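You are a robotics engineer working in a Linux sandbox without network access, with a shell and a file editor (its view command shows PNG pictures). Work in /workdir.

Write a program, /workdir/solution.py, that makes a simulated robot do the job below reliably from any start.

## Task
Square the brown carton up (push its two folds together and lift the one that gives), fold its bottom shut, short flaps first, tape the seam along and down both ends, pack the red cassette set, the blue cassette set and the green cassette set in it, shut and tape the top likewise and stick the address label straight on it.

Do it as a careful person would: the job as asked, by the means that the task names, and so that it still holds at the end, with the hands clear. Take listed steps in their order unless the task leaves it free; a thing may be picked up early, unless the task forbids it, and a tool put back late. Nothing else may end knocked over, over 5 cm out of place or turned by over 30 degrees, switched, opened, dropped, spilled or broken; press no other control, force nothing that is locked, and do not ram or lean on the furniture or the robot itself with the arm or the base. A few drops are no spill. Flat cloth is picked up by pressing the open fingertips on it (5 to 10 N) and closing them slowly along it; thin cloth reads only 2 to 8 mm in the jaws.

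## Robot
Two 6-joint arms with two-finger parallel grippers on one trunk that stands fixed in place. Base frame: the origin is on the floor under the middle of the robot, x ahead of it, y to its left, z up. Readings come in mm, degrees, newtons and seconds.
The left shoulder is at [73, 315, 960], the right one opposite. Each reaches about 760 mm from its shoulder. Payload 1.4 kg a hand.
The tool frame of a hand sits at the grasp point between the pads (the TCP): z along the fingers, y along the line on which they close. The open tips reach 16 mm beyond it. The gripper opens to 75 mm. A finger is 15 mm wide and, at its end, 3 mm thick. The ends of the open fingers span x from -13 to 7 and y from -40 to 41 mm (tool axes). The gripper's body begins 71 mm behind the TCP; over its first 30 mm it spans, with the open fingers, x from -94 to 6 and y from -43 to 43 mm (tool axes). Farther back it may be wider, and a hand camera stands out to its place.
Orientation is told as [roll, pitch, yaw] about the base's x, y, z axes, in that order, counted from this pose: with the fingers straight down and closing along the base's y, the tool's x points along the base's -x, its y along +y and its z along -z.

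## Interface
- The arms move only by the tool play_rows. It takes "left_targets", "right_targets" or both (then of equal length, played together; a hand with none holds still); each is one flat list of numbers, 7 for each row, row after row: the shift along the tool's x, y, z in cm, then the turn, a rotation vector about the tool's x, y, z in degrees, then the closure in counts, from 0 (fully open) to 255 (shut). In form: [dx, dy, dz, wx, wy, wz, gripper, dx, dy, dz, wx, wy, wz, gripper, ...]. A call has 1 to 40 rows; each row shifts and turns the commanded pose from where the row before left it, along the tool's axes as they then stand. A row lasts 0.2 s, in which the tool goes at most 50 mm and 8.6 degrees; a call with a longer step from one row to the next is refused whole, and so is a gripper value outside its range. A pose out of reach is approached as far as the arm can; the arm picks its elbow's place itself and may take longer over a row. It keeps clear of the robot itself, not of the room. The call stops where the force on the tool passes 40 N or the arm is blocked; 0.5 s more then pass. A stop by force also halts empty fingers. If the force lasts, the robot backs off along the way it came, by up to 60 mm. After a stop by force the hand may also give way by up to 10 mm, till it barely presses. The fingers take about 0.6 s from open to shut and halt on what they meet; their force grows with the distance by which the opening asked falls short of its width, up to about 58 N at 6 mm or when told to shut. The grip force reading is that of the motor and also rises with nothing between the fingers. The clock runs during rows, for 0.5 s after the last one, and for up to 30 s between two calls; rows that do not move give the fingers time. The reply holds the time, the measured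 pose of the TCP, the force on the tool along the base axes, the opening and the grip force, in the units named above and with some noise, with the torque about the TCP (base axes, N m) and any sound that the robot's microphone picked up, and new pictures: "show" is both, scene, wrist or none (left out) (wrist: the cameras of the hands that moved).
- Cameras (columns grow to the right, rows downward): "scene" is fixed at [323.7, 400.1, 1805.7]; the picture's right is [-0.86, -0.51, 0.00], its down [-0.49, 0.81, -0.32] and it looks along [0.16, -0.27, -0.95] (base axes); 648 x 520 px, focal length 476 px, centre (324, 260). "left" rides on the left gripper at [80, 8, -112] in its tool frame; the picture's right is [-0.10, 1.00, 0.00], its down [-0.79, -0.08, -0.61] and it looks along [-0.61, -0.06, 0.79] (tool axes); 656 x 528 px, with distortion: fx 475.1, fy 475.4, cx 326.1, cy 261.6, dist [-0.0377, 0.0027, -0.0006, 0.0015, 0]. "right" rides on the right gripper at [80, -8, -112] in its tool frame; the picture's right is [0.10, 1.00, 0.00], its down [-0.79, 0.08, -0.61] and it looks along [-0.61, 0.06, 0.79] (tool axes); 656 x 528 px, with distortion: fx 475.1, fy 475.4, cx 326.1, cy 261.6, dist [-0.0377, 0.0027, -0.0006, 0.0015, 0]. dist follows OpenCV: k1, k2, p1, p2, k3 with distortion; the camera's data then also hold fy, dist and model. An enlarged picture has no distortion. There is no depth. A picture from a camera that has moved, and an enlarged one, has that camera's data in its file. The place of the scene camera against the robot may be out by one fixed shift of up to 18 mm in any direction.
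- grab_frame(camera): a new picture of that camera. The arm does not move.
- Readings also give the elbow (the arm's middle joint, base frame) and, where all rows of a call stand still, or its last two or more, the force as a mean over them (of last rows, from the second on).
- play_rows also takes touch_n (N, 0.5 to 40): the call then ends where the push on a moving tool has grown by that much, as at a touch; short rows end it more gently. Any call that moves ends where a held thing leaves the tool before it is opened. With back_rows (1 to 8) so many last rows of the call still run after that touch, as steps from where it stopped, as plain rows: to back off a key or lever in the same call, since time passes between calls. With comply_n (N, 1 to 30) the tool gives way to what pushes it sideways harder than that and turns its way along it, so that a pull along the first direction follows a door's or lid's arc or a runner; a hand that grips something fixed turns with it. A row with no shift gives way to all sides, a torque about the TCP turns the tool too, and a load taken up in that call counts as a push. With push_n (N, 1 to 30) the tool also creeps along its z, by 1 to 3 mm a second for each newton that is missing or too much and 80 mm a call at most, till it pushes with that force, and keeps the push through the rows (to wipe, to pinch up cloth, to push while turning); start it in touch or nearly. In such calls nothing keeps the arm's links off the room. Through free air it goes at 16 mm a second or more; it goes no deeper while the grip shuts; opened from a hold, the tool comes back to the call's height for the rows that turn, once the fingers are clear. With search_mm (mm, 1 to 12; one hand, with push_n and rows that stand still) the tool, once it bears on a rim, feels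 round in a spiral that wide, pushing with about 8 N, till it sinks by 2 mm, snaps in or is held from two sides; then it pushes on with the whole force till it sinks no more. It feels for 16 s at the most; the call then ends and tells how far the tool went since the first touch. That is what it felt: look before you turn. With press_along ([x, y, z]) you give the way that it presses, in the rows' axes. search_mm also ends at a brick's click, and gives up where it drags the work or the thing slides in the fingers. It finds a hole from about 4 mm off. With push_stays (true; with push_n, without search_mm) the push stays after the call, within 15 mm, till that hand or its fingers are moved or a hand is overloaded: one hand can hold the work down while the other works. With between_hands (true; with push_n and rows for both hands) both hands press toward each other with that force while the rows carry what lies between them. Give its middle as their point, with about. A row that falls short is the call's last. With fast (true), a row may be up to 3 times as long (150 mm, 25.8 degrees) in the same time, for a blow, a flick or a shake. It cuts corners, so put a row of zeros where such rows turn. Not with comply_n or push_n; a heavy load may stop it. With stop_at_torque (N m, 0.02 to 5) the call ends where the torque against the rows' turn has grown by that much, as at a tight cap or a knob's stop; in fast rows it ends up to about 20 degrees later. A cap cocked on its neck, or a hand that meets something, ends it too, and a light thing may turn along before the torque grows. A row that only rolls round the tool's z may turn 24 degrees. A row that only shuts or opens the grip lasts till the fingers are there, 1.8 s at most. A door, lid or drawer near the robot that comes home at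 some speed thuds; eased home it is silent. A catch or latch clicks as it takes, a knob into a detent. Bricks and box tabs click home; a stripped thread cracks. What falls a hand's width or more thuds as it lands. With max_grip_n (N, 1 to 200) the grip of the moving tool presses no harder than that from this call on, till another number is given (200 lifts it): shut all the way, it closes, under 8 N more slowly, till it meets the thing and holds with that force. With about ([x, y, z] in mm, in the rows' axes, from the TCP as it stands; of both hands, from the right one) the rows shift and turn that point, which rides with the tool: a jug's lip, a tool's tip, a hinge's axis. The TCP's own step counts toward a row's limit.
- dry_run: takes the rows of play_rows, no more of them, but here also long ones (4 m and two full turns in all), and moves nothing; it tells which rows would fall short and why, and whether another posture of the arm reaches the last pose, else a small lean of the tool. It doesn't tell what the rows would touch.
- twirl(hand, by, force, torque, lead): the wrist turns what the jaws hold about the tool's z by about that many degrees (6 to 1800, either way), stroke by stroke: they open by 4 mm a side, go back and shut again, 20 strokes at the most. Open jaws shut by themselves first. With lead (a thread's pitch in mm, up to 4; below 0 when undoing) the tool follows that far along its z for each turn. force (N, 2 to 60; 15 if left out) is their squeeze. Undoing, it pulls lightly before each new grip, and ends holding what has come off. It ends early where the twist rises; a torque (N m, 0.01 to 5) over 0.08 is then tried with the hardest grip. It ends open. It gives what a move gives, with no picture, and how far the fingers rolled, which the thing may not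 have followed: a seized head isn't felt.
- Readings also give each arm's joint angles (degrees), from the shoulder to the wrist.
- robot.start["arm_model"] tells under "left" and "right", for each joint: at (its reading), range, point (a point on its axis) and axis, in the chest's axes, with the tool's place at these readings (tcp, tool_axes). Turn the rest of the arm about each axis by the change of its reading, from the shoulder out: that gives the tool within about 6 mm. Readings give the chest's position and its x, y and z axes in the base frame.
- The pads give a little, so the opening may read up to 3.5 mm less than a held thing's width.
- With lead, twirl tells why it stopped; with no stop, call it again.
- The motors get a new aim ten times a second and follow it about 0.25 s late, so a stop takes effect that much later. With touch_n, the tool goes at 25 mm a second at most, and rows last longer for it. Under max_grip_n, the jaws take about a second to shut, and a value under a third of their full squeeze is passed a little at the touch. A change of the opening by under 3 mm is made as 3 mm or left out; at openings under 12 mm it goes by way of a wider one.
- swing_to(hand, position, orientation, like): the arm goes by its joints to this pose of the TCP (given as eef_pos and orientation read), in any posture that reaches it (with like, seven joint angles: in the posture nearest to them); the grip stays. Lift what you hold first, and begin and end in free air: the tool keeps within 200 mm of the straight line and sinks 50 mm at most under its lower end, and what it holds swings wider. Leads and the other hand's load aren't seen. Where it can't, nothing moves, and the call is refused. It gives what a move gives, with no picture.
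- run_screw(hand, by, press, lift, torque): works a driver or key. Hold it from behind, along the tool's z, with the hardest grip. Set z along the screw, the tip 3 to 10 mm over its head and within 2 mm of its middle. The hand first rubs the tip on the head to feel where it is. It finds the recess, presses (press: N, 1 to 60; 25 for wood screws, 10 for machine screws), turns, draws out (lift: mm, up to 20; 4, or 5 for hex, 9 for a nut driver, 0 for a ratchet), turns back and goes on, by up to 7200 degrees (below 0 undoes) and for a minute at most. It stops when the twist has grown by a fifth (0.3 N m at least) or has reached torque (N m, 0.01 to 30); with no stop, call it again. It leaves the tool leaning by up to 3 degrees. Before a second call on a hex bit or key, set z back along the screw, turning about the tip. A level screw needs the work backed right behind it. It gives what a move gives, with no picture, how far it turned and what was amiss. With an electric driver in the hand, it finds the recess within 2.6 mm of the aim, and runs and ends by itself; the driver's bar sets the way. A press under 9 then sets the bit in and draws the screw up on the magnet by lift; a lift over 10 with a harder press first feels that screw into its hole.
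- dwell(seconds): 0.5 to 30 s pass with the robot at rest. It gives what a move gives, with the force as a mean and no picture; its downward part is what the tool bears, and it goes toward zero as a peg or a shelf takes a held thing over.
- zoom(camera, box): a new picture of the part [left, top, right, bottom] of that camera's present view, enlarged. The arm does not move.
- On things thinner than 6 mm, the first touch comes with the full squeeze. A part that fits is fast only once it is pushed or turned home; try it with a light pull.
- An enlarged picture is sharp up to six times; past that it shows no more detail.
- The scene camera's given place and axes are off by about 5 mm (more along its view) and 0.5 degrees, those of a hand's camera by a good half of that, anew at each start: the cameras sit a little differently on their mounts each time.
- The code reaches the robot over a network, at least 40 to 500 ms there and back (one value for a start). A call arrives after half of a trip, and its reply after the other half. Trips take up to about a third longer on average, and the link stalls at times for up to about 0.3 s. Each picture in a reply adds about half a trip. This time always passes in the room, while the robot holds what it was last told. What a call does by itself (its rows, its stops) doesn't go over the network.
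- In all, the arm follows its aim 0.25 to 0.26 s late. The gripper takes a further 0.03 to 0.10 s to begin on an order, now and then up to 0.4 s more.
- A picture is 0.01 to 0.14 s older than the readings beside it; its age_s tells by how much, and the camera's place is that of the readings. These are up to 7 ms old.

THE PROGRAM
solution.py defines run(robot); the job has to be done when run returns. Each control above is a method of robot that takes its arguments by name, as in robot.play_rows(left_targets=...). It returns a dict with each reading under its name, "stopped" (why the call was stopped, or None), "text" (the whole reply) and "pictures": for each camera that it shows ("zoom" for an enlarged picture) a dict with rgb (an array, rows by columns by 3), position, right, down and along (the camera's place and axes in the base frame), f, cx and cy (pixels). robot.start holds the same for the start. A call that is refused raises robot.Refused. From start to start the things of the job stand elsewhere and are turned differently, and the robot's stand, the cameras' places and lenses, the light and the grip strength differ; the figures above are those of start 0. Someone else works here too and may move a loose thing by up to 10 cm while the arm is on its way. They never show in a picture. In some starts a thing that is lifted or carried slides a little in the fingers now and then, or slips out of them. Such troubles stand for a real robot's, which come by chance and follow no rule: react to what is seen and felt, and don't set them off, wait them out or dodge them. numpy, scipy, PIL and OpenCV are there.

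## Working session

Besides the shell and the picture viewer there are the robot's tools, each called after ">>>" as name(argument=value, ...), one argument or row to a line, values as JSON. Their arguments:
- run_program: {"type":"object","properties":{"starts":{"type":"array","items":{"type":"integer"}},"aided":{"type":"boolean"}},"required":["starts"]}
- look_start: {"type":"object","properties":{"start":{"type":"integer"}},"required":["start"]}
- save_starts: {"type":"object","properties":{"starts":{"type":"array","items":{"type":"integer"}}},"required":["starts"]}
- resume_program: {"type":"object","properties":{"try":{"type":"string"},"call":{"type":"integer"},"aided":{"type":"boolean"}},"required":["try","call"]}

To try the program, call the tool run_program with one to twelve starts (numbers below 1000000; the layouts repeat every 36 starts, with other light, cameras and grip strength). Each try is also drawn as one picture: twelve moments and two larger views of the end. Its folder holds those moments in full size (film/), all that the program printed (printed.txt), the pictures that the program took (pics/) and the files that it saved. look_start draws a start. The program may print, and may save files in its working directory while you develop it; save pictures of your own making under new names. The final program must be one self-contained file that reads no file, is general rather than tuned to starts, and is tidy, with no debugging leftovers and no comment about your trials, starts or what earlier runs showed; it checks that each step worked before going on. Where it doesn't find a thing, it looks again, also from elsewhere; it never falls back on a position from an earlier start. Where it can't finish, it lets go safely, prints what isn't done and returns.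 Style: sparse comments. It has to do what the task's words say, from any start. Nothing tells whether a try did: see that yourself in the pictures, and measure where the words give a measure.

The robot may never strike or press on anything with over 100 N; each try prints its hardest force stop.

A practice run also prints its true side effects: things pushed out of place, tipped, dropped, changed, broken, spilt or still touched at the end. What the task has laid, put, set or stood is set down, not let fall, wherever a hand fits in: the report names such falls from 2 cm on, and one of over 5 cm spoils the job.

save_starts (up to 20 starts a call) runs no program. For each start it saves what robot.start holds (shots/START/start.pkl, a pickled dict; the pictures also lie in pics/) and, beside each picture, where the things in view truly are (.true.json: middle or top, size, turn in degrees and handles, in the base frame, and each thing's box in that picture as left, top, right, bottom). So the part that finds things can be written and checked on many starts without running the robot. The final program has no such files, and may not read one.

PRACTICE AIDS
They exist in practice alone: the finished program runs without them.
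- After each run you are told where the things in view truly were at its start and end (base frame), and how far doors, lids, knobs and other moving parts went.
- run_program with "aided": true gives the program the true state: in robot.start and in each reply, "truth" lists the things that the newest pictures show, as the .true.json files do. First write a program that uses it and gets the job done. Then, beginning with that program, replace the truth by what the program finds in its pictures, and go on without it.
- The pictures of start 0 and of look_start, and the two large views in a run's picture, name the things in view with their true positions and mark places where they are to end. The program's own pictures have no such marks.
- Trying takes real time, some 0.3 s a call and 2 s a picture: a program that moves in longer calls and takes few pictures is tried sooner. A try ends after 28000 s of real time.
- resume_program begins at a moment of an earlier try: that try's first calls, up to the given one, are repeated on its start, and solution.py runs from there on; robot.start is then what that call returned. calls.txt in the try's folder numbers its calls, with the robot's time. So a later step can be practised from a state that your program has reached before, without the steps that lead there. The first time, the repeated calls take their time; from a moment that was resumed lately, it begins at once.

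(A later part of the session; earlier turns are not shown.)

>>> run_program(
  starts=[132,133,134,135,136,137,138,139,140,141,142,143],
  aided=true,
)

```text
start 132: the program ran to its end; ended at 1273 s after 696 calls; force stops 1, the hardest at 46 N; side effects: none; picture: runs/085_start132/film.png
truly, at the start (base frame, mm): brown carton middle [349.0, 130.0, 742.0], turned -71.0 degrees; cassette set middle [541.0, 336.0, 776.0], turned 108.0 degrees; brown carton inside top [309.0, 117.0, 813.0], turned -71.0 degrees; cassette set middle [379.0, 317.0, 776.0], turned -24.0 degrees; cassette set middle [406.0, 455.0, 776.0], turned 62.0 degrees; address label middle [361.0, -273.0, 815.0], turned -92.0 degrees; brown carton back bottom flap middle [314.0, -29.0, 751.0], turned to 0.0 degrees (shut 90.0, open 0.0); brown carton back wall middle [394.0, -2.0, 751.0], turned to 178.0 degrees (shut 90.0, open 0.0); brown carton front bottom flap middle [270.0, 104.0, 742.0], turned to 0.0 degrees (shut 90.0, open 0.0); brown carton left bottom flap middle [264.0, 134.0, 748.0], turned to 0.0 degrees (shut 90.0, open 0.0); brown carton left wall middle [339.0, 159.0, 748.0], turned to 2.0 degrees (shut 90.0, open 0.0); brown carton left top flap middle [415.0, 184.0, 748.0], turned to 0.0 degrees (shut 90.0, open 0.0); brown carton back top flap middle [473.0, 25.0, 751.0], turned to 0.0 degrees (shut 90.0, open 0.0); brown carton front top flap middle [429.0, 157.0, 742.0], turned to 0.0 degrees (shut 90.0, open 0.0); label feeder middle [387.0, -274.0, 777.0], turned -92.0 degrees
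truly, at the end (base frame, mm): brown carton middle [542.0, 125.0, 790.0], turned -22.0 degrees; address label middle [511.0, 33.0, 840.0], turned -112.0 degrees; brown carton left top flap middle [453.0, 83.0, 834.0], turned to 89.9 degrees (shut 90.0, open 0.0); brown carton left wall middle [420.0, 97.0, 790.0], turned to 90.4 degrees (shut 90.0, open 0.0); brown carton front top flap middle [528.0, 92.0, 838.0], turned to 90.2 degrees (shut 90.0, open 0.0); brown carton back top flap middle [500.0, 25.0, 838.0], turned to 90.2 degrees (shut 90.0, open 0.0); brown carton right top flap middle [575.0, 34.0, 834.0], turned to 89.9 degrees (shut 90.0, open 0.0); brown carton back wall middle [487.0, -8.0, 790.0], turned to 89.6 degrees (shut 90.0, open 0.0); brown carton back bottom flap middle [500.0, 25.0, 742.0], turned to 90.0 degrees (shut 90.0, open 0.0); brown carton right wall middle [608.0, 20.0, 790.0], turned to 90.4 degrees (shut 90.0, open 0.0); label feeder middle [387.0, -274.0, 777.0], turned -92.0 degrees
truly, parts that move: brown carton back bottom flap turns from 90 (shut) to 0 (open) degrees: 0 at the start, -15.5 to 90.4 on the way, 90 at the end; brown carton back wall turns from 90 (shut) to 0 (open) degrees: 178 at the start, 60.6 to 178 on the way, 89.6 at the end; brown carton front bottom flap turns from 90 (shut) to 0 (open) degrees: 0 at the start, -0.1 to 90.3 on the way, 90 at the end; brown carton left bottom flap turns from 90 (shut) to 0 (open) degrees: 0 at the start, 0 to 94.3 on the way, 89.7 at the end; brown carton left wall turns from 90 (shut) to 0 (open) degrees: 2 at the start, 2 to 119.4 on the way, 90.4 at the end; brown carton left top flap turns from 90 (shut) to 0 (open) degrees: 0 at the start, -2 to 99.2 on the way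, 89.9 at the end; brown carton back top flap turns from 90 (shut) to 0 (open) degrees: 0 at the start, -8.5 to 90.4 on the way, 90.2 at the end; brown carton front top flap turns from 90 (shut) to 0 (open) degrees: 0 at the start, -2 to 90.3 on the way, 90.2 at the end

start 133: the program ran to its end; ended at 1250 s after 722 calls; force stops 0; side effects: none; picture: runs/085_start133/film.png
truly, at the start (base frame, mm): brown carton middle [490.0, 52.0, 742.0], turned -92.0 degrees; cassette set middle [382.0, 279.0, 776.0], turned -84.0 degrees; brown carton inside top [448.0, 54.0, 813.0], turned -92.0 degrees; cassette set middle [552.0, 309.0, 776.0], turned 20.0 degrees; cassette set middle [572.0, 446.0, 776.0], turned 102.0 degrees; address label middle [381.0, -296.0, 815.0], turned -113.0 degrees; label feeder middle [405.0, -306.0, 777.0], turned -113.0 degrees; brown carton left bottom flap middle [411.0, 85.0, 748.0], turned to 0.0 degrees (shut 90.0, open 0.0); brown carton front bottom flap middle [406.0, 55.0, 742.0], turned to 0.0 degrees (shut 90.0, open 0.0); brown carton left wall middle [491.0, 82.0, 748.0], turned to 2.0 degrees (shut 90.0, open 0.0); red tape gun middle [589.0, -357.0, 769.0], turned -79.0 degrees; brown carton right bottom flap middle [403.0, -115.0, 744.0], turned to -0.0 degrees (shut 90.0, open 0.0); brown carton left top flap middle [571.0, 79.0, 748.0], turned to 0.0 degrees (shut 90.0, open 0.0); brown carton back bottom flap middle [401.0, -85.0, 751.0], turned to 0.0 degrees (shut 90.0, open 0.0); brown carton right wall middle [483.0, -118.0, 744.0], turned to 2.0 degrees (shut 90.0, open 0.0); brown carton front top flap middle [573.0, 49.0, 742.0], turned to 0.0 degrees (shut 90.0, open 0.0)
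truly, at the end (base frame, mm): brown carton middle [457.0, -91.0, 790.0], turned 148.0 degrees; address label middle [484.0, -54.0, 840.0], turned -122.0 degrees; brown carton right top flap middle [439.0, 5.0, 834.0], turned to 89.8 degrees (shut 90.0, open 0.0); brown carton front top flap middle [476.0, -61.0, 838.0], turned to 90.1 degrees (shut 90.0, open 0.0); brown carton back top flap middle [514.0, 0.0, 838.0], turned to 90.1 degrees (shut 90.0, open 0.0); brown carton right wall middle [409.0, 24.0, 790.0], turned to 89.7 degrees (shut 90.0, open 0.0); brown carton left top flap middle [551.0, -66.0, 834.0], turned to 89.8 degrees (shut 90.0, open 0.0); brown carton back wall middle [533.0, 31.0, 790.0], turned to 90.3 degrees (shut 90.0, open 0.0); brown carton left wall middle [581.0, -85.0, 790.0], turned to 89.7 degrees (shut 90.0, open 0.0); label feeder middle [405.0, -306.0, 777.0], turned -113.0 degrees
truly, parts that move: brown carton left bottom flap turns from 90 (shut) to 0 (open) degrees: 0 at the start, 0 to 98.9 on the way, 89.7 at the end; brown carton front bottom flap turns from 90 (shut) to 0 (open) degrees: 0 at the start, -1 to 90.3 on the way, 90 at the end; brown carton left wall turns from 90 (shut) to 0 (open) degrees: 2 at the start, 2 to 118 on the way, 89.7 at the end; brown carton right bottom flap turns from 90 (shut) to 0 (open) degrees: -0 at the start, -0.1 to 97.2 on the way, 89.7 at the end; brown carton left top flap turns from 90 (shut) to 0 (open) degrees: 0 at the start, 0 to 96.1 on the way, 89.8 at the end; brown carton back bottom flap turns from 90 (shut) to 0 (open) degrees: 0 at the start, -15.4 to 90.3 on the way, 90 at the end; brown carton right wall turns from 90 (shut) to 0 (open) degrees: 2 at the start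, 2 to 118 on the way, 89.7 at the end; brown carton front top flap turns from 90 (shut) to 0 (open) degrees: 0 at the start, -1.3 to 90.2 on the way, 90.1 at the end

start 134: the program ran to its end; ended at 1535 s after 701 calls; force stops 0; side effects: none; picture: runs/085_start134/film.png
truly, at the start (base frame, mm): brown carton middle [440.0, 122.0, 742.0], turned -80.0 degrees; cassette set middle [503.0, 311.0, 776.0], turned 6.0 degrees; brown carton inside top [398.0, 115.0, 813.0], turned -80.0 degrees; cassette set middle [369.0, 325.0, 776.0], turned -115.0 degrees; cassette set middle [516.0, 554.0, 776.0], turned 154.0 degrees; address label middle [337.0, -248.0, 815.0], turned -87.0 degrees; brown carton back bottom flap middle [381.0, -30.0, 751.0], turned to 0.0 degrees (shut 90.0, open 0.0); brown carton front bottom flap middle [357.0, 108.0, 742.0], turned to 0.0 degrees (shut 90.0, open 0.0); brown carton left bottom flap middle [356.0, 138.0, 748.0], turned to 0.0 degrees (shut 90.0, open 0.0); brown carton back wall middle [463.0, -16.0, 751.0], turned to 178.0 degrees (shut 90.0, open 0.0); label feeder middle [363.0, -247.0, 777.0], turned -87.0 degrees; brown carton left wall middle [435.0, 152.0, 748.0], turned to 2.0 degrees (shut 90.0, open 0.0); brown carton back top flap middle [546.0, -2.0, 751.0], turned to 0.0 degrees (shut 90.0, open 0.0); brown carton front top flap middle [522.0, 136.0, 742.0], turned to 0.0 degrees (shut 90.0, open 0.0); brown carton left top flap middle [514.0, 165.0, 748.0], turned to 0.0 degrees (shut 90.0, open 0.0)
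truly, at the end (base frame, mm): brown carton middle [463.0, -33.0, 790.0], turned 154.0 degrees; address label middle [487.0, 9.0, 840.0], turned -116.0 degrees; brown carton right top flap middle [432.0, 62.0, 834.0], turned to 89.8 degrees (shut 90.0, open 0.0); brown carton back top flap middle [504.0, 66.0, 838.0], turned to 90.0 degrees (shut 90.0, open 0.0); brown carton front top flap middle [478.0, -1.0, 838.0], turned to 90.2 degrees (shut 90.0, open 0.0); brown carton right wall middle [399.0, 77.0, 790.0], turned to 87.5 degrees (shut 90.0, open 0.0); brown carton left top flap middle [550.0, 3.0, 834.0], turned to 89.8 degrees (shut 90.0, open 0.0); brown carton back wall middle [519.0, 99.0, 790.0], turned to 92.5 degrees (shut 90.0, open 0.0); brown carton right bottom flap middle [432.0, 62.0, 745.0], turned to 89.7 degrees (shut 90.0, open 0.0); brown carton left wall middle [583.0, -11.0, 790.0], turned to 87.5 degrees (shut 90.0, open 0.0); label feeder middle [363.0, -247.0, 777.0], turned -87.0 degrees; red tape gun middle [547.0, -284.0, 769.0], turned -109.0 degrees
truly, parts that move: brown carton back bottom flap turns from 90 (shut) to 0 (open) degrees: 0 at the start, -16.2 to 90.3 on the way, 90 at the end; brown carton front bottom flap turns from 90 (shut) to 0 (open) degrees: 0 at the start, -0.5 to 90.3 on the way, 90 at the end; brown carton left bottom flap turns from 90 (shut) to 0 (open) degrees: 0 at the start, -1.5 to 102 on the way, 89.7 at the end; brown carton back wall turns from 90 (shut) to 0 (open) degrees: 178 at the start, 60.9 to 178 on the way, 92.5 at the end; brown carton left wall turns from 90 (shut) to 0 (open) degrees: 2 at the start, 2 to 119.1 on the way, 87.5 at the end; brown carton back top flap turns from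 90 (shut) to 0 (open) degrees: 0 at the start, -0.6 to 90 on the way, 90 at the end; brown carton front top flap turns from 90 (shut) to 0 (open) degrees: 0 at the start, -0.4 to 90.4 on the way, 90.2 at the end; brown carton left top flap turns from 90 (shut) to 0 (open) degrees: 0 at the start, -1 to 99.2 on the way, 89.8 at the end

start 135: the program ran to its end; ended at 1617 s after 759 calls; force stops 0; side effects: none; picture: runs/085_start135/film.png
truly, at the start (base frame, mm): brown carton middle [354.0, 116.0, 742.0], turned -89.0 degrees; cassette set middle [425.0, 267.0, 776.0], turned -2.0 degrees; brown carton inside top [312.0, 116.0, 813.0], turned -89.0 degrees; cassette set middle [276.0, 290.0, 776.0], turned 156.0 degrees; cassette set middle [395.0, 423.0, 776.0], turned -52.0 degrees; address label middle [273.0, -213.0, 815.0], turned -106.0 degrees; brown carton back bottom flap middle [272.0, -25.0, 751.0], turned to 0.0 degrees (shut 90.0, open 0.0); brown carton back wall middle [356.0, -24.0, 751.0], turned to 178.0 degrees (shut 90.0, open 0.0); brown carton right wall middle [356.0, -54.0, 744.0], turned to 2.0 degrees (shut 90.0, open 0.0); brown carton front bottom flap middle [271.0, 115.0, 742.0], turned to 0.0 degrees (shut 90.0, open 0.0); brown carton left bottom flap middle [274.0, 146.0, 748.0], turned to 0.0 degrees (shut 90.0, open 0.0); brown carton back top flap middle [440.0, -22.0, 751.0], turned to 0.0 degrees (shut 90.0, open 0.0); brown carton left wall middle [354.0, 147.0, 748.0], turned to 2.0 degrees (shut 90.0, open 0.0); brown carton right top flap middle [436.0, -53.0, 744.0], turned to -0.0 degrees (shut 90.0, open 0.0); label feeder middle [298.0, -220.0, 777.0], turned -106.0 degrees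; brown carton front top flap middle [438.0, 117.0, 742.0], turned to 0.0 degrees (shut 90.0, open 0.0)
truly, at the end (base frame, mm): brown carton middle [491.0, -72.0, 790.0], turned 147.0 degrees; address label middle [516.0, -34.0, 840.0], turned -123.0 degrees; brown carton right top flap middle [474.0, 25.0, 834.0], turned to 89.8 degrees (shut 90.0, open 0.0); brown carton back top flap middle [549.0, 19.0, 838.0], turned to 90.1 degrees (shut 90.0, open 0.0); brown carton front top flap middle [510.0, -42.0, 838.0], turned to 90.2 degrees (shut 90.0, open 0.0); brown carton right wall middle [444.0, 44.0, 790.0], turned to 89.7 degrees (shut 90.0, open 0.0); brown carton left top flap middle [585.0, -47.0, 834.0], turned to 89.8 degrees (shut 90.0, open 0.0); brown carton back wall middle [569.0, 49.0, 790.0], turned to 90.3 degrees (shut 90.0, open 0.0); brown carton left wall middle [615.0, -66.0, 790.0], turned to 89.7 degrees (shut 90.0, open 0.0); brown carton front bottom flap middle [510.0, -42.0, 742.0], turned to 90.0 degrees (shut 90.0, open 0.0); leaflet middle [729.0, 153.0, 873.0], turned -74.0 degrees; label feeder middle [298.0, -220.0, 777.0], turned -106.0 degrees; red tape gun middle [516.0, -325.0, 769.0], turned -100.0 degrees
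truly, parts that move: brown carton back bottom flap turns from 90 (shut) to 0 (open) degrees: 0 at the start, -14.9 to 90.3 on the way, 90 at the end; brown carton back wall turns from 90 (shut) to 0 (open) degrees: 178 at the start, 63.3 to 178 on the way, 90.3 at the end; brown carton right wall turns from 90 (shut) to 0 (open) degrees: 2 at the start, 2 to 116.7 on the way, 89.7 at the end; brown carton front bottom flap turns from 90 (shut) to 0 (open) degrees: 0 at the start, -0.9 to 90.4 on the way, 90 at the end; brown carton left bottom flap turns from 90 (shut) to 0 (open) degrees: 0 at the start, -1.5 to 99.9 on the way, 89.7 at the end; brown carton back top flap turns from 90 (shut) to 0 (open) degrees: 0 at the start, -0.1 to 90.2 on the way, 90.1 at the end; brown carton left wall turns from 90 (shut) to 0 (open) degrees: 2 at the start, 2 to 116.7 on the way, 89.7 at the end; brown carton right top flap turns from 90 (shut) to 0 (open) degrees: -0 at the start, -0.5 to 99 on the way, 89.8 at the end

start 136: the program ran to its end; ended at 822 s after 387 calls; force stops 1, the hardest at 42 N; side effects: none; picture: runs/085_start136/film.png
truly, at the start (base frame, mm): brown carton middle [326.0, 65.0, 742.0], turned -73.0 degrees; cassette set middle [435.0, 303.0, 776.0], turned 23.0 degrees; brown carton inside top [285.0, 53.0, 813.0], turned -73.0 degrees; cassette set middle [272.0, 329.0, 776.0], turned 89.0 degrees; cassette set middle [454.0, 444.0, 776.0], turned -175.0 degrees; address label middle [285.0, -341.0, 815.0], turned -76.0 degrees; brown carton back bottom flap middle [285.0, -93.0, 751.0], turned to 0.0 degrees (shut 90.0, open 0.0); brown carton front bottom flap middle [245.0, 41.0, 742.0], turned to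 0.0 degrees (shut 90.0, open 0.0); brown carton back wall middle [365.0, -69.0, 751.0], turned to 178.0 degrees (shut 90.0, open 0.0); brown carton left bottom flap middle [240.0, 71.0, 748.0], turned to 0.0 degrees (shut 90.0, open 0.0); brown carton left wall middle [317.0, 94.0, 748.0], turned to 2.0 degrees (shut 90.0, open 0.0); brown carton back top flap middle [446.0, -45.0, 751.0], turned to 0.0 degrees (shut 90.0, open 0.0); brown carton front top flap middle [406.0, 89.0, 742.0], turned to 0.0 degrees (shut 90.0, open 0.0); brown carton left top flap middle [394.0, 117.0, 748.0], turned to 0.0 degrees (shut 90.0, open 0.0); label feeder middle [311.0, -335.0, 777.0], turned -76.0 degrees; leaflet middle [691.0, 40.0, 873.0], turned -91.0 degrees
truly, at the end (base frame, mm): brown carton middle [328.0, -22.0, 742.0], turned -52.0 degrees; cassette set middle [373.0, 545.0, 776.0], turned 30.0 degrees; brown carton inside top [295.0, -49.0, 813.0], turned -52.0 degrees; cassette set middle [272.0, 329.0, 776.0], turned 89.0 degrees; cassette set middle [258.0, 464.0, 776.0], turned 150.0 degrees; address label middle [285.0, -341.0, 815.0], turned -76.0 degrees; label feeder middle [311.0, -335.0, 777.0], turned -76.0 degrees; red tape gun middle [492.0, -339.0, 769.0], turned -82.0 degrees; brown carton back bottom flap middle [335.0, -166.0, 826.0], turned to -6.2 degrees (shut 90.0, open 0.0)
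truly, parts that move: brown carton back bottom flap turns from 90 (shut) to 0 (open) degrees: 0 at the start, -20.4 to 0.6 on the way, -6.2 at the end; brown carton front bottom flap turns from 90 (shut) to 0 (open) degrees: 0 at the start, 0 to 1 on the way, 1 at the end; brown carton back wall turns from 90 (shut) to 0 (open) degrees: 178 at the start, 60.2 to 178 on the way, 146.7 at the end; brown carton left bottom flap turns from 90 (shut) to 0 (open) degrees: 0 at the start, 0 to 0.3 on the way, 0.2 at the end; brown carton left wall turns from 90 (shut) to 0 (open) degrees: 2 at the start, 2 to 119.8 on the way, 33.3 at the end; brown carton back top flap turns from 90 (shut) to 0 (open) degrees: 0 at the start, 0 to 0.4 on the way, 0.4 at the end; brown carton front top flap turns from 90 (shut) to 0 (open) degrees: 0 at the start, 0 to 3.5 on the way, 1 at the end; brown carton left top flap turns from 90 (shut) to 0 (open) degrees: 0 at the start, -1.3 to 0.4 on the way, -1 at the end

start 137: the program ran to its end; ended at 2128 s after 996 calls; force stops 0; side effects: none; picture: runs/085_start137/film.png
truly, at the start (base frame, mm): brown carton middle [427.0, 121.0, 742.0], turned -98.0 degrees; cassette set middle [362.0, 287.0, 776.0], turned 1.0 degrees; brown carton inside top [386.0, 126.0, 813.0], turned -98.0 degrees; cassette set middle [529.0, 328.0, 776.0], turned 172.0 degrees; cassette set middle [355.0, 428.0, 776.0], turned 33.0 degrees; address label middle [295.0, -292.0, 815.0], turned -102.0 degrees; brown carton back bottom flap middle [325.0, -6.0, 751.0], turned to 0.0 degrees (shut 90.0, open 0.0); brown carton left bottom flap middle [352.0, 161.0, 748.0], turned to 0.0 degrees (shut 90.0, open 0.0); brown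 carton back wall middle [408.0, -18.0, 751.0], turned to 178.0 degrees (shut 90.0, open 0.0); brown carton front bottom flap middle [344.0, 132.0, 742.0], turned to 0.0 degrees (shut 90.0, open 0.0); brown carton left wall middle [431.0, 150.0, 748.0], turned to 2.0 degrees (shut 90.0, open 0.0); brown carton back top flap middle [491.0, -29.0, 751.0], turned to 0.0 degrees (shut 90.0, open 0.0); brown carton left top flap middle [511.0, 140.0, 748.0], turned to 0.0 degrees (shut 90.0, open 0.0); label feeder middle [320.0, -297.0, 777.0], turned -102.0 degrees; brown carton front top flap middle [510.0, 109.0, 742.0], turned to 0.0 degrees (shut 90.0, open 0.0)
truly, at the end (base frame, mm): brown carton middle [501.0, -66.0, 790.0], turned -55.0 degrees; address label middle [425.0, -126.0, 840.0], turned -145.0 degrees; brown carton left top flap middle [405.0, -55.0, 834.0], turned to 89.7 degrees (shut 90.0, open 0.0); brown carton back top flap middle [414.0, -131.0, 838.0], turned to 90.0 degrees (shut 90.0, open 0.0); brown carton front top flap middle [472.0, -87.0, 838.0], turned to 90.0 degrees (shut 90.0, open 0.0); brown carton left wall middle [384.0, -26.0, 790.0], turned to 89.1 degrees (shut 90.0, open 0.0); brown carton right top flap middle [481.0, -163.0, 834.0], turned to 89.7 degrees (shut 90.0, open 0.0); brown carton back wall middle [385.0, -151.0, 790.0], turned to 90.9 degrees (shut 90.0, open 0.0); brown carton right wall middle [502.0, -192.0, 790.0], turned to 89.1 degrees (shut 90.0, open 0.0); label feeder middle [320.0, -297.0, 777.0], turned -102.0 degrees; leaflet middle [694.0, 29.0, 873.0], turned -91.0 degrees; red tape gun middle [536.0, -398.0, 769.0], turned -63.0 degrees
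truly, parts that move: brown carton back bottom flap turns from 90 (shut) to 0 (open) degrees: 0 at the start, -15.1 to 90.4 on the way, 90 at the end; brown carton left bottom flap turns from 90 (shut) to 0 (open) degrees: 0 at the start, 0 to 99.3 on the way, 89.7 at the end; brown carton back wall turns from 90 (shut) to 0 (open) degrees: 178 at the start, 61.4 to 178 on the way, 90.9 at the end; brown carton front bottom flap turns from 90 (shut) to 0 (open) degrees: 0 at the start, -0.2 to 90.3 on the way, 90 at the end; brown carton left wall turns from 90 (shut) to 0 (open) degrees: 2 at the start, 2 to 118.6 on the way, 89.1 at the end; brown carton back top flap turns from 90 (shut) to 0 (open) degrees: 0 at the start, -1.4 to 90.3 on the way, 90 at the end; brown carton left top flap turns from 90 (shut) to 0 (open) degrees: 0 at the start, -1.5 to 100.9 on the way, 89.7 at the end; brown carton front top flap turns from 90 (shut) to 0 (open) degrees: 0 at the start, -1.2 to 90 on the way, 90 at the end

start 138: the program ran to its end; ended at 1272 s after 713 calls; force stops 2, the hardest at 48 N; side effects: none; picture: runs/085_start138/film.png
truly, at the start (base frame, mm): brown carton middle [391.0, 55.0, 742.0], turned -97.0 degrees; cassette set middle [516.0, 342.0, 776.0], turned -129.0 degrees; brown carton inside top [350.0, 60.0, 814.0], turned -97.0 degrees; cassette set middle [327.0, 272.0, 776.0], turned -54.0 degrees; cassette set middle [277.0, 486.0, 776.0], turned -122.0 degrees; address label middle [278.0, -269.0, 815.0], turned -93.0 degrees; label feeder middle [304.0, -271.0, 777.0], turned -93.0 degrees; red tape gun middle [484.0, -347.0, 769.0], turned -100.0 degrees; brown carton left bottom flap middle [316.0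, 95.0, 748.0], turned to 0.0 degrees (shut 90.0, open 0.0); brown carton left wall middle [395.0, 85.0, 748.0], turned to 2.0 degrees (shut 90.0, open 0.0); brown carton front bottom flap middle [308.0, 65.0, 742.0], turned to 0.0 degrees (shut 90.0, open 0.0); brown carton right wall middle [371.0, -114.0, 744.0], turned to 2.0 degrees (shut 90.0, open 0.0); brown carton right bottom flap middle [292.0, -104.0, 744.0], turned to -0.0 degrees (shut 90.0, open 0.0); brown carton right top flap middle [451.0, -123.0, 744.0], turned to -0.0 degrees (shut 90.0, open 0.0); brown carton left top flap middle [474.0, 76.0, 748.0], turned to 0.0 degrees (shut 90.0, open 0.0); brown carton back wall middle [375.0, -84.0, 750.0], turned to 178.0 degrees (shut 90.0, open 0.0)
truly, at the end (base frame, mm): brown carton middle [513.0, 31.0, 790.0], turned -31.0 degrees; cassette set middle [525.0, -60.0, 783.0], turned 58.0 degrees; brown carton inside top [476.0, -31.0, 748.0], turned -31.0 degrees; cassette set middle [482.0, -32.0, 780.0], turned -123.0 degrees; address label middle [278.0, -269.0, 815.0], turned -93.0 degrees; brown carton left top flap middle [422.0, 3.0, 836.0], turned to 87.8 degrees (shut 90.0, open 0.0); brown carton front top flap middle [502.0, 13.0, 867.0], turned to 35.8 degrees (shut 90.0, open 0.0); brown carton left wall middle [391.0, 21.0, 790.0], turned to 87.9 degrees (shut 90.0, open 0.0); brown carton back top flap middle [445.0, -91.0, 874.0], turned to 6.3 degrees (shut 90.0, open 0.0); brown carton back wall middle [443.0, -95.0, 790.0], turned to 92.1 degrees (shut 90.0, open 0.0); brown carton right top flap middle [534.0, -67.0, 839.0], turned to 82.4 degrees (shut 90.0, open 0.0); brown carton right wall middle [565.0, -85.0, 790.0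], turned to 87.9 degrees (shut 90.0, open 0.0); label feeder middle [304.0, -271.0, 777.0], turned -93.0 degrees; leaflet middle [711.0, 21.0, 873.0], turned -90.0 degrees; red tape gun middle [482.0, -342.0, 769.0], turned -100.0 degrees
truly, parts that move: brown carton left bottom flap turns from 90 (shut) to 0 (open) degrees: 0 at the start, 0 to 97.3 on the way, 89.7 at the end; brown carton left wall turns from 90 (shut) to 0 (open) degrees: 2 at the start, 2 to 119.2 on the way, 87.9 at the end; brown carton front bottom flap turns from 90 (shut) to 0 (open) degrees: 0 at the start, -1.9 to 90.3 on the way, 89.9 at the end; brown carton right wall turns from 90 (shut) to 0 (open) degrees: 2 at the start, 2 to 119.2 on the way, 87.9 at the end; brown carton right bottom flap turns from 90 (shut) to 0 (open) degrees: -0 at the start, -0 to 100.4 on the way, 89.7 at the end; brown carton right top flap turns from 90 (shut) to 0 (open) degrees: -0 at the start, -0.6 to 96.6 on the way, 82.4 at the end; brown carton left top flap turns from 90 (shut) to 0 (open) degrees: 0 at the start, -2.2 to 100.8 on the way, 87.8 at the end; brown carton back wall turns from 90 (shut) to 0 (open) degrees: 178 at the start, 60.8 to 178 on the way, 92.1 at the end

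start 139: the program ran to its end; ended at 1251 s after 697 calls; force stops 0; side effects: none; picture: runs/085_start139/film.png
truly, at the start (base frame, mm): brown carton middle [427.0, 40.0, 742.0], turned -93.0 degrees; cassette set middle [421.0, 233.0, 776.0], turned 174.0 degrees; brown carton inside top [385.0, 42.0, 813.0], turned -93.0 degrees; cassette set middle [293.0, 251.0, 776.0], turned 122.0 degrees; cassette set middle [376.0, 421.0, 776.0], turned -166.0 degrees; address label middle [280.0, -269.0, 815.0], turned -112.0 degrees; brown carton back bottom flap middle [335.0, -95.0, 751.0], turned to 0.0 degrees (shut 90.0, open 0.0); brown carton front bottom flap middle [343.0, 45.0, 742.0], turned to 0.0 degrees (shut 90.0, open 0.0); brown carton left bottom flap middle [349.0, 75.0, 748.0], turned to 0.0 degrees (shut 90.0, open 0.0); brown carton back wall middle [418.0, -100.0, 751.0], turned to 178.0 degrees (shut 90.0, open 0.0); brown carton left wall middle [428.0, 70.0, 748.0], turned to 2.0 degrees (shut 90.0, open 0.0); label feeder middle [304.0, -279.0, 777.0], turned -112.0 degrees; brown carton left top flap middle [508.0, 65.0, 748.0], turned to 0.0 degrees (shut 90.0, open 0.0); brown carton back top flap middle [502.0, -105.0, 751.0], turned to 0.0 degrees (shut 90.0, open 0.0); brown carton front top flap middle [510.0, 35.0, 742.0], turned to 0.0 degrees (shut 90.0, open 0.0); leaflet middle [728.0, 103.0, 873.0], turned -87.0 degrees
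truly, at the end (base frame, mm): brown carton middle [522.0, -13.0, 790.0], turned -25.0 degrees; address label middle [487.0, -102.0, 840.0], turned -114.0 degrees; brown carton left top flap middle [434.0, -50.0, 834.0], turned to 89.8 degrees (shut 90.0, open 0.0); brown carton front top flap middle [507.0, -45.0, 838.0], turned to 90.1 degrees (shut 90.0, open 0.0); brown carton left wall middle [401.0, -36.0, 790.0], turned to 88.4 degrees (shut 90.0, open 0.0); brown carton back top flap middle [480.0, -112.0, 838.0], turned to 90.2 degrees (shut 90.0, open 0.0); brown carton right top flap middle [553.0, -108.0, 834.0], turned to 89.8 degrees (shut 90.0, open 0.0); brown carton left bottom flap middle [434.0, -50.0, 745.0], turned to 89.7 degrees (shut 90.0, open 0.0); brown carton back wall middle [465.0, -145.0, 790.0], turned to 91.6 degrees (shut 90.0, open 0.0); brown carton right wall middle [586.0, -122.0, 790.0], turned to 88.4 degrees (shut 90.0, open 0.0); label feeder middle [304.0, -279.0, 777.0], turned -112.0 degrees; leaflet middle [728.0, 103.0, 873.0], turned -87.0 degrees; red tape gun middle [519.0, -381.0, 769.0], turned -95.0 degrees
truly, parts that move: brown carton back bottom flap turns from 90 (shut) to 0 (open) degrees: 0 at the start, -15.1 to 90.4 on the way, 90 at the end; brown carton front bottom flap turns from 90 (shut) to 0 (open) degrees: 0 at the start, -1.1 to 90.3 on the way, 90 at the end; brown carton left bottom flap turns from 90 (shut) to 0 (open) degrees: 0 at the start, 0 to 99.2 on the way, 89.7 at the end; brown carton back wall turns from 90 (shut) to 0 (open) degrees: 178 at the start, 61 to 178 on the way, 91.6 at the end; brown carton left wall turns from 90 (shut) to 0 (open) degrees: 2 at the start, 2 to 119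 on the way, 88.4 at the end; brown carton left top flap turns from 90 (shut) to 0 (open) degrees: 0 at the start, -0.9 to 99.2 on the way, 89.8 at the end; brown carton back top flap turns from 90 (shut) to 0 (open) degrees: 0 at the start, -1.5 to 90.4 on the way, 90.2 at the end; brown carton front top flap turns from 90 (shut) to 0 (open) degrees: 0 at the start, -2.8 to 90.2 on the way, 90.1 at the end

start 140: the program ran to its end; ended at 1296 s after 678 calls; force stops 0; side effects: none; picture: runs/085_start140/film.png
truly, at the start (base frame, mm): brown carton middle [365.0, 100.0, 742.0], turned -90.0 degrees; cassette set middle [431.0, 311.0, 776.0], turned -128.0 degrees; brown carton inside top [323.0, 100.0, 813.0], turned -90.0 degrees; cassette set middle [246.0, 271.0, 776.0], turned -126.0 degrees; cassette set middle [374.0, 481.0, 776.0], turned 114.0 degrees; address label middle [305.0, -280.0, 815.0], turned -90.0 degrees; label feeder middle [331.0, -280.0, 777.0], turned -90.0 degrees; red tape gun middle [507.0, -304.0, 769.0], turned -85.0 degrees; brown carton left bottom flap middle [285.0, 130.0, 748.0], turned to 0.0 degrees (shut 90.0, open 0.0); brown carton left wall middle [365.0, 130.0, 748.0], turned to 2.0 degrees (shut 90.0, open 0.0); brown carton front bottom flap middle [281.0, 100.0, 742.0], turned to 0.0 degrees (shut 90.0, open 0.0); brown carton left top flap middle [445.0, 130.0, 748.0], turned to 0.0 degrees (shut 90.0, open 0.0); brown carton right bottom flap middle [285.0, -70.0, 744.0], turned to -0.0 degrees (shut 90.0, open 0.0); brown carton front top flap middle [449.0, 100.0, 742.0], turned to 0.0 degrees (shut 90.0, open 0.0); brown carton right wall middle [365.0, -70.0, 744.0], turned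 to 2.0 degrees (shut 90.0, open 0.0); brown carton back bottom flap middle [281.0, -40.0, 751.0], turned to 0.0 degrees (shut 90.0, open 0.0)
truly, at the end (base frame, mm): brown carton middle [522.0, 43.0, 790.0], turned -25.0 degrees; address label middle [484.0, -47.0, 840.0], turned -115.0 degrees; brown carton left top flap middle [434.0, 6.0, 834.0], turned to 89.8 degrees (shut 90.0, open 0.0); brown carton front top flap middle [507.0, 11.0, 838.0], turned to 89.9 degrees (shut 90.0, open 0.0); brown carton back top flap middle [480.0, -57.0, 838.0], turned to 90.2 degrees (shut 90.0, open 0.0); brown carton right top flap middle [553.0, -52.0, 834.0], turned to 89.8 degrees (shut 90.0, open 0.0); brown carton left wall middle [401.0, 20.0, 790.0], turned to 87.8 degrees (shut 90.0, open 0.0); brown carton back wall middle [465.0, -89.0, 790.0], turned to 92.2 degrees (shut 90.0, open 0.0); brown carton right wall middle [586.0, -67.0, 790.0], turned to 87.8 degrees (shut 90.0, open 0.0); label feeder middle [331.0, -280.0, 777.0], turned -90.0 degrees; red tape gun middle [505.0, -306.0, 769.0], turned -86.0 degrees; leaflet middle [749.0, 30.0, 873.0], turned -90.0 degrees
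truly, parts that move: brown carton left bottom flap turns from 90 (shut) to 0 (open) degrees: 0 at the start, 0 to 95 on the way, 89.7 at the end; brown carton left wall turns from 90 (shut) to 0 (open) degrees: 2 at the start, 2 to 118.8 on the way, 87.8 at the end; brown carton front bottom flap turns from 90 (shut) to 0 (open) degrees: 0 at the start, -1.6 to 90.2 on the way, 90 at the end; brown carton left top flap turns from 90 (shut) to 0 (open) degrees: 0 at the start, -1.9 to 99.5 on the way, 89.8 at the end; brown carton right bottom flap turns from 90 (shut) to 0 (open) degrees: -0 at the start, -0 to 98.4 on the way, 89.7 at the end; brown carton front top flap turns from 90 (shut) to 0 (open) degrees: 0 at the start, -1.1 to 90 on the way, 89.9 at the end; brown carton right wall turns from 90 (shut) to 0 (open) degrees: 2 at the start, 2 to 118.8 on the way, 87.8 at the end; brown carton back bottom flap turns from 90 (shut) to 0 (open) degrees: 0 at the start, -14.5 to 90.3 on the way, 90 at the end

start 141: the program ran to its end; ended at 2025 s after 1024 calls; force stops 0; side effects: none; picture: runs/085_start141/film.png
truly, at the start (base frame, mm): brown carton middle [455.0, 147.0, 742.0], turned -128.0 degrees; cassette set middle [263.0, 234.0, 776.0], turned -149.0 degrees; brown carton inside top [421.0, 173.0, 813.0], turned -128.0 degrees; cassette set middle [279.0, 441.0, 776.0], turned 160.0 degrees; cassette set middle [465.0, 360.0, 776.0], turned 47.0 degrees; address label middle [252.0, -204.0, 815.0], turned -83.0 degrees; brown carton right bottom flap middle [288.0, 61.0, 744.0], turned to -0.0 degrees (shut 90.0, open 0.0); brown carton back bottom flap middle [303.0, 87.0, 751.0], turned to 0.0 degrees (shut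 90.0, open 0.0); brown carton right wall middle [351.0, 12.0, 744.0], turned to 2.0 degrees (shut 90.0, open 0.0); brown carton back wall middle [369.0, 36.0, 751.0], turned to 178.0 degrees (shut 90.0, open 0.0); brown carton right top flap middle [414.0, -36.0, 744.0], turned to -0.0 degrees (shut 90.0, open 0.0); brown carton back top flap middle [436.0, -15.0, 751.0], turned to 0.0 degrees (shut 90.0, open 0.0); label feeder middle [278.0, -201.0, 777.0], turned -83.0 degrees; brown carton left bottom flap middle [410.0, 220.0, 748.0], turned to 0.0 degrees (shut 90.0, open 0.0); brown carton front bottom flap middle [388.0, 198.0, 742.0], turned to 0.0 degrees (shut 90.0, open 0.0); brown carton left wall middle [473.0, 171.0, 748.0], turned to 2.0 degrees (shut 90.0, open 0.0)
truly, at the end (base frame, mm): brown carton middle [471.0, 88.0, 790.0], turned 7.0 degrees; address label middle [252.0, -203.0, 815.0], turned -83.0 degrees; label feeder middle [277.0, -200.0, 777.0], turned -83.0 degrees; red tape gun middle [547.0, -332.0, 769.0], turned -84.0 degrees
truly, parts that move: brown carton right bottom flap turns from 90 (shut) to 0 (open) degrees: -0 at the start, -0.9 to 97.7 on the way, 89.7 at the end; brown carton back bottom flap turns from 90 (shut) to 0 (open) degrees: 0 at the start, -16.3 to 90.3 on the way, 90 at the end; brown carton right wall turns from 90 (shut) to 0 (open) degrees: 2 at the start, 2 to 120.2 on the way, 89.7 at the end; brown carton back wall turns from 90 (shut) to 0 (open) degrees: 178 at the start, 59.8 to 178 on the way, 90.3 at the end; brown carton right top flap turns from 90 (shut) to 0 (open) degrees: -0 at the start, -0.1 to 94.1 on the way, 89.9 at the end; brown carton back top flap turns from 90 (shut) to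 0 (open) degrees: 0 at the start, -1 to 90.3 on the way, 90.2 at the end; brown carton left bottom flap turns from 90 (shut) to 0 (open) degrees: 0 at the start, 0 to 93.4 on the way, 89.7 at the end; brown carton front bottom flap turns from 90 (shut) to 0 (open) degrees: 0 at the start, 0 to 90.3 on the way, 90 at the end

start 142: the program ran to its end; ended at 1737 s after 834 calls; force stops 1, the hardest at 45 N; side effects: none; picture: runs/085_start142/film.png
truly, at the start (base frame, mm): brown carton middle [444.0, 56.0, 742.0], turned -14.0 degrees; cassette set middle [444.0, 229.0, 776.0], turned 174.0 degrees; brown carton inside top [434.0, 15.0, 813.0], turned -14.0 degrees; cassette set middle [340.0, 294.0, 776.0], turned -6.0 degrees; cassette set middle [403.0, 457.0, 776.0], turned -63.0 degrees; address label middle [359.0, -277.0, 815.0], turned -63.0 degrees; brown carton left bottom flap middle [395.0, -14.0, 748.0], turned to 0.0 degrees (shut 90.0, open 0.0); brown carton front bottom flap middle [424.0, -26.0, 742.0], turned to 0.0 degrees (shut 90.0, open 0.0); brown carton left top flap middle [435.0, 141.0, 748.0], turned to 0.0 degrees (shut 90.0, open 0.0); brown carton left wall middle [415.0, 63.0, 748.0], turned to 2.0 degrees (shut 90.0, open 0.0); label feeder middle [382.0, -265.0, 777.0], turned -63.0 degrees; brown carton front top flap middle [465.0, 137.0, 742.0], turned to 0.0 degrees (shut 90.0, open 0.0); brown carton back bottom flap middle [559.0, -60.0, 751.0], turned to 0.0 degrees (shut 90.0, open 0.0); brown carton back wall middle [580.0, 21.0, 751.0], turned to 178.0 degrees (shut 90.0, open 0.0); brown carton back top flap middle [601.0, 102.0, 751.0], turned to 0.0 degrees (shut 90.0, open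 0.0); red tape gun middle [571.0, -290.0, 769.0], turned -90.0 degrees
truly, at the end (base frame, mm): brown carton middle [477.0, -37.0, 790.0], turned 164.0 degrees; address label middle [492.0, 11.0, 840.0], turned -106.0 degrees; brown carton right top flap middle [433.0, 51.0, 834.0], turned to 89.9 degrees (shut 90.0, open 0.0); brown carton back top flap middle [506.0, 67.0, 838.0], turned to 90.2 degrees (shut 90.0, open 0.0); brown carton front top flap middle [487.0, -3.0, 838.0], turned to 90.2 degrees (shut 90.0, open 0.0); brown carton right wall middle [399.0, 61.0, 790.0], turned to 89.1 degrees (shut 90.0, open 0.0); brown carton back wall middle [516.0, 101.0, 790.0], turned to 90.9 degrees (shut 90.0, open 0.0); brown carton left top flap middle [560.0, 13.0, 834.0], turned to 89.9 degrees (shut 90.0, open 0.0); brown carton right bottom flap middle [433.0, 51.0, 745.0], turned to 89.7 degrees (shut 90.0, open 0.0); brown carton left wall middle [594.0, 4.0, 790.0], turned to 89.1 degrees (shut 90.0, open 0.0); label feeder middle [382.0, -265.0, 777.0], turned -63.0 degrees
truly, parts that move: brown carton left bottom flap turns from 90 (shut) to 0 (open) degrees: 0 at the start, -1.9 to 105.5 on the way, 89.7 at the end; brown carton front bottom flap turns from 90 (shut) to 0 (open) degrees: 0 at the start, -1.2 to 90.3 on the way, 90 at the end; brown carton left top flap turns from 90 (shut) to 0 (open) degrees: 0 at the start, -0.4 to 97.8 on the way, 89.9 at the end; brown carton left wall turns from 90 (shut) to 0 (open) degrees: 2 at the start, 2 to 121.2 on the way, 89.1 at the end; brown carton front top flap turns from 90 (shut) to 0 (open) degrees: 0 at the start, -14.9 to 90.4 on the way, 90.2 at the end; brown carton back bottom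 flap turns from 90 (shut) to 0 (open) degrees: 0 at the start, -14.9 to 90.3 on the way, 90 at the end; brown carton back wall turns from 90 (shut) to 0 (open) degrees: 178 at the start, 58.8 to 178 on the way, 90.9 at the end; brown carton back top flap turns from 90 (shut) to 0 (open) degrees: 0 at the start, -1.1 to 90.3 on the way, 90.2 at the end

start 143: the program ran to its end; ended at 1467 s after 802 calls; force stops 0; side effects: none; picture: runs/085_start143/film.png
truly, at the start (base frame, mm): brown carton middle [371.0, 56.0, 742.0], turned -90.0 degrees; cassette set middle [326.0, 248.0, 776.0], turned -93.0 degrees; brown carton inside top [329.0, 55.0, 813.0], turned -90.0 degrees; cassette set middle [468.0, 240.0, 776.0], turned -71.0 degrees; cassette set middle [369.0, 408.0, 776.0], turned 114.0 degrees; address label middle [328.0, -306.0, 815.0], turned -94.0 degrees; brown carton back bottom flap middle [288.0, -85.0, 751.0], turned to 0.0 degrees (shut 90.0, open 0.0); brown carton back wall middle [372.0, -84.0, 751.0], turned to 178.0 degrees (shut 90.0, open 0.0); brown carton front bottom flap middle [287.0, 55.0, 742.0], turned to 0.0 degrees (shut 90.0, open 0.0); brown carton left bottom flap middle [291.0, 85.0, 748.0], turned to 0.0 degrees (shut 90.0, open 0.0); brown carton left wall middle [371.0, 86.0, 748.0], turned to 2.0 degrees (shut 90.0, open 0.0); brown carton back top flap middle [455.0, -84.0, 751.0], turned to 0.0 degrees (shut 90.0, open 0.0); brown carton front top flap middle [455.0, 56.0, 742.0], turned to 0.0 degrees (shut 90.0, open 0.0); brown carton left top flap middle [451.0, 86.0, 748.0], turned to 0.0 degrees (shut 90.0, open 0.0); label feeder middle [354.0, -308.0, 777.0], turned -94.0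 degrees
truly, at the end (base frame, mm): brown carton middle [535.0, 17.0, 790.0], turned -36.0 degrees; address label middle [484.0, -65.0, 840.0], turned -125.0 degrees; brown carton left top flap middle [442.0, -4.0, 834.0], turned to 89.9 degrees (shut 90.0, open 0.0); brown carton front top flap middle [514.0, -12.0, 838.0], turned to 90.2 degrees (shut 90.0, open 0.0); brown carton back top flap middle [476.0, -74.0, 838.0], turned to 90.2 degrees (shut 90.0, open 0.0); brown carton left wall middle [412.0, 16.0, 790.0], turned to 87.7 degrees (shut 90.0, open 0.0); brown carton right top flap middle [548.0, -83.0, 834.0], turned to 89.9 degrees (shut 90.0, open 0.0); brown carton back wall middle [455.0, -103.0, 790.0], turned to 92.3 degrees (shut 90.0, open 0.0); brown carton back bottom flap middle [476.0, -74.0, 742.0], turned to 90.0 degrees (shut 90.0, open 0.0); brown carton right wall middle [577.0, -103.0, 790.0], turned to 87.7 degrees (shut 90.0, open 0.0); label feeder middle [354.0, -308.0, 777.0], turned -95.0 degrees; red tape gun middle [557.0, -358.0, 769.0], turned -88.0 degrees; leaflet middle [764.0, -85.0, 873.0], turned -89.0 degrees
truly, parts that move: brown carton back bottom flap turns from 90 (shut) to 0 (open) degrees: 0 at the start, -13.6 to 90.3 on the way, 90 at the end; brown carton back wall turns from 90 (shut) to 0 (open) degrees: 178 at the start, 62.8 to 178 on the way, 92.3 at the end; brown carton front bottom flap turns from 90 (shut) to 0 (open) degrees: 0 at the start, -1.3 to 90.3 on the way, 90 at the end; brown carton left bottom flap turns from 90 (shut) to 0 (open) degrees: 0 at the start, 0 to 95.6 on the way, 89.7 at the end; brown carton left wall turns from 90 (shut) to 0 (open) degrees: 2 at the start, 2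 to 117.2 on the way, 87.7 at the end; brown carton back top flap turns from 90 (shut) to 0 (open) degrees: 0 at the start, -1.1 to 90.3 on the way, 90.2 at the end; brown carton front top flap turns from 90 (shut) to 0 (open) degrees: 0 at the start, 0 to 90.3 on the way, 90.2 at the end; brown carton left top flap turns from 90 (shut) to 0 (open) degrees: 0 at the start, -0.9 to 100 on the way, 89.9 at the end
```

```bash
cd /workdir && for d in runs/085_*; do echo "== $d"; grep -E 'TROUBLE|Error|GAVE|STOP|DONE|holds' $d/log.txt | sed 's/; the commanded.*//' | cut -c1-200; done
```

```text
== runs/085_start132
STOP 525.0 stopped in row 2 (right hand): the force on the tool passed its limit at 46 N (the readings are from after the stop)
STOP 654.4 out of reach
DONE
== runs/085_start133
STOP 795.8 stopped in row 14 (left hand): the held thing left the tool
holds? 0.0
STOP 862.9 stopped in row 4 (left hand): the held thing left the tool
holds? 0.0
DONE
== runs/085_start134
DONE
== runs/085_start135
DONE
== runs/085_start136
STOP 340.8 stopped in row 2 (left hand): the force on the tool passed its limit at 42 N (the readings are from after the stop)
TROUBLE Trouble('the carton is not to be seen') square see_box search
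TROUBLE Trouble('the carton is not to be seen') look_again see_flaps see_box search
TROUBLE Trouble('the carton is not to be seen') look_again see_flaps see_box search
GAVE UP the carton is not to be seen
== runs/085_start137
STOP 748.2 out of reach
STOP 749.3 out of reach
STOP 877.3 out of reach
STOP 878.4 out of reach
STOP 1002.8 out of reach
STOP 1003.9 out of reach
STOP 1131.2 out of reach
STOP 1132.3 out of reach
TROUBLE Trouble('the seam does not get taped') tape
STOP 1201.8 out of reach
STOP 1820.3 out of reach
STOP 1821.4 out of reach
DONE
== runs/085_start138
STOP 984.5 stopped in row 8 (right hand): the force on the tool passed its limit at 48 N (the readings are from after the stop)
TROUBLE Blocked('a hand is held up at its work') shut_top shut fold_long work
STOP 1202.8 stopped in row 9 (left hand): the force on the tool passed its limit at 46 N (the readings are from after the stop)
TROUBLE Blocked('a hand is held up at its work') shut_top shut fold_long work
STOP 1205.7 out of reach
STOP 1207.6 out of reach
STOP 1208.5 out of reach
STOP 1209.5 out of reach
TROUBLE Blocked('the left arm is held up on its way') let_go park travel
STOP 1210.5 out of reach
STOP 1211.5 out of reach
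STOP 1212.5 out of reach
STOP 1213.5 out of reach
STOP 1214.5 out of reach
STOP 1215.5 out of reach
STOP 1216.5 out of reach
STOP 1217.5 out of reach
STOP 1218.4 out of reach
STOP 1219.3 out of reach
STOP 1220.3 out of reach
STOP 1221.3 out of reach
STOP 1222.4 out of reach
STOP 1223.4 out of reach
STOP 1224.4 out of reach
STOP 1225.4 out of reach
STOP 1226.3 out of reach
STOP 1227.4 out of reach
STOP 1228.3 out of reach
STOP 1229.3 out of reach
STOP 1230.4 out of reach
STOP 1231.3 out of reach
STOP 1232.3 out of reach
STOP 1233.3 out of reach
STOP 1234.4 out of reach
STOP 1235.4 out of reach
STOP 1236.4 out of reach
STOP 1237.4 out of reach
STOP 1238.4 out of reach
STOP 1239.4 out of reach
STOP 1240.4 out of reach
STOP 1241.5 out of reach
STOP 1242.5 out of reach
STOP 1243.4 out of reach
STOP 1244.4 out of reach
STOP 1245.4 out of reach
STOP 1261.9 out of reach
STOP 1263.0 out of reach
STOP 1264.2 out of reach
STOP 1265.3 out of reach
TROUBLE Blocked('the left arm is held up on its way') shut_top shut bring_box hop carry_box travel_both travel
STOP 1268.1 out of reach
STOP 1270.0 out of reach
STOP 1270.9 out of reach
STOP 1271.9 out of reach
TROUBLE Blocked('the left arm is held up on its way') let_go park travel
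GAVE UP the left arm is held up on its way
== runs/085_start139
STOP 1007.5 stopped in row 8 (right hand): the held thing left the tool
holds? 0.0
DONE
== runs/085_start140
DONE
== runs/085_start141
STOP 98.9 out of reach
STOP 100.0 out of reach
STOP 101.1 out of reach
TROUBLE Trouble('the label does not come off its feeder') stick_label peel_label
TROUBLE Trouble('the label does not come off its feeder') stick_label peel_label
TROUBLE Trouble('the label does not come off its feeder') stick_label peel_label
GAVE UP the label does not come off its feeder
== runs/085_start142
STOP 1197.3 stopped in row 9 (right hand): the force on the tool passed its limit at 45 N (the readings are from after the stop)
TROUBLE Blocked('a hand is held up at its work') shut_top shut fold_long work
DONE
== runs/085_start143
DONE
```

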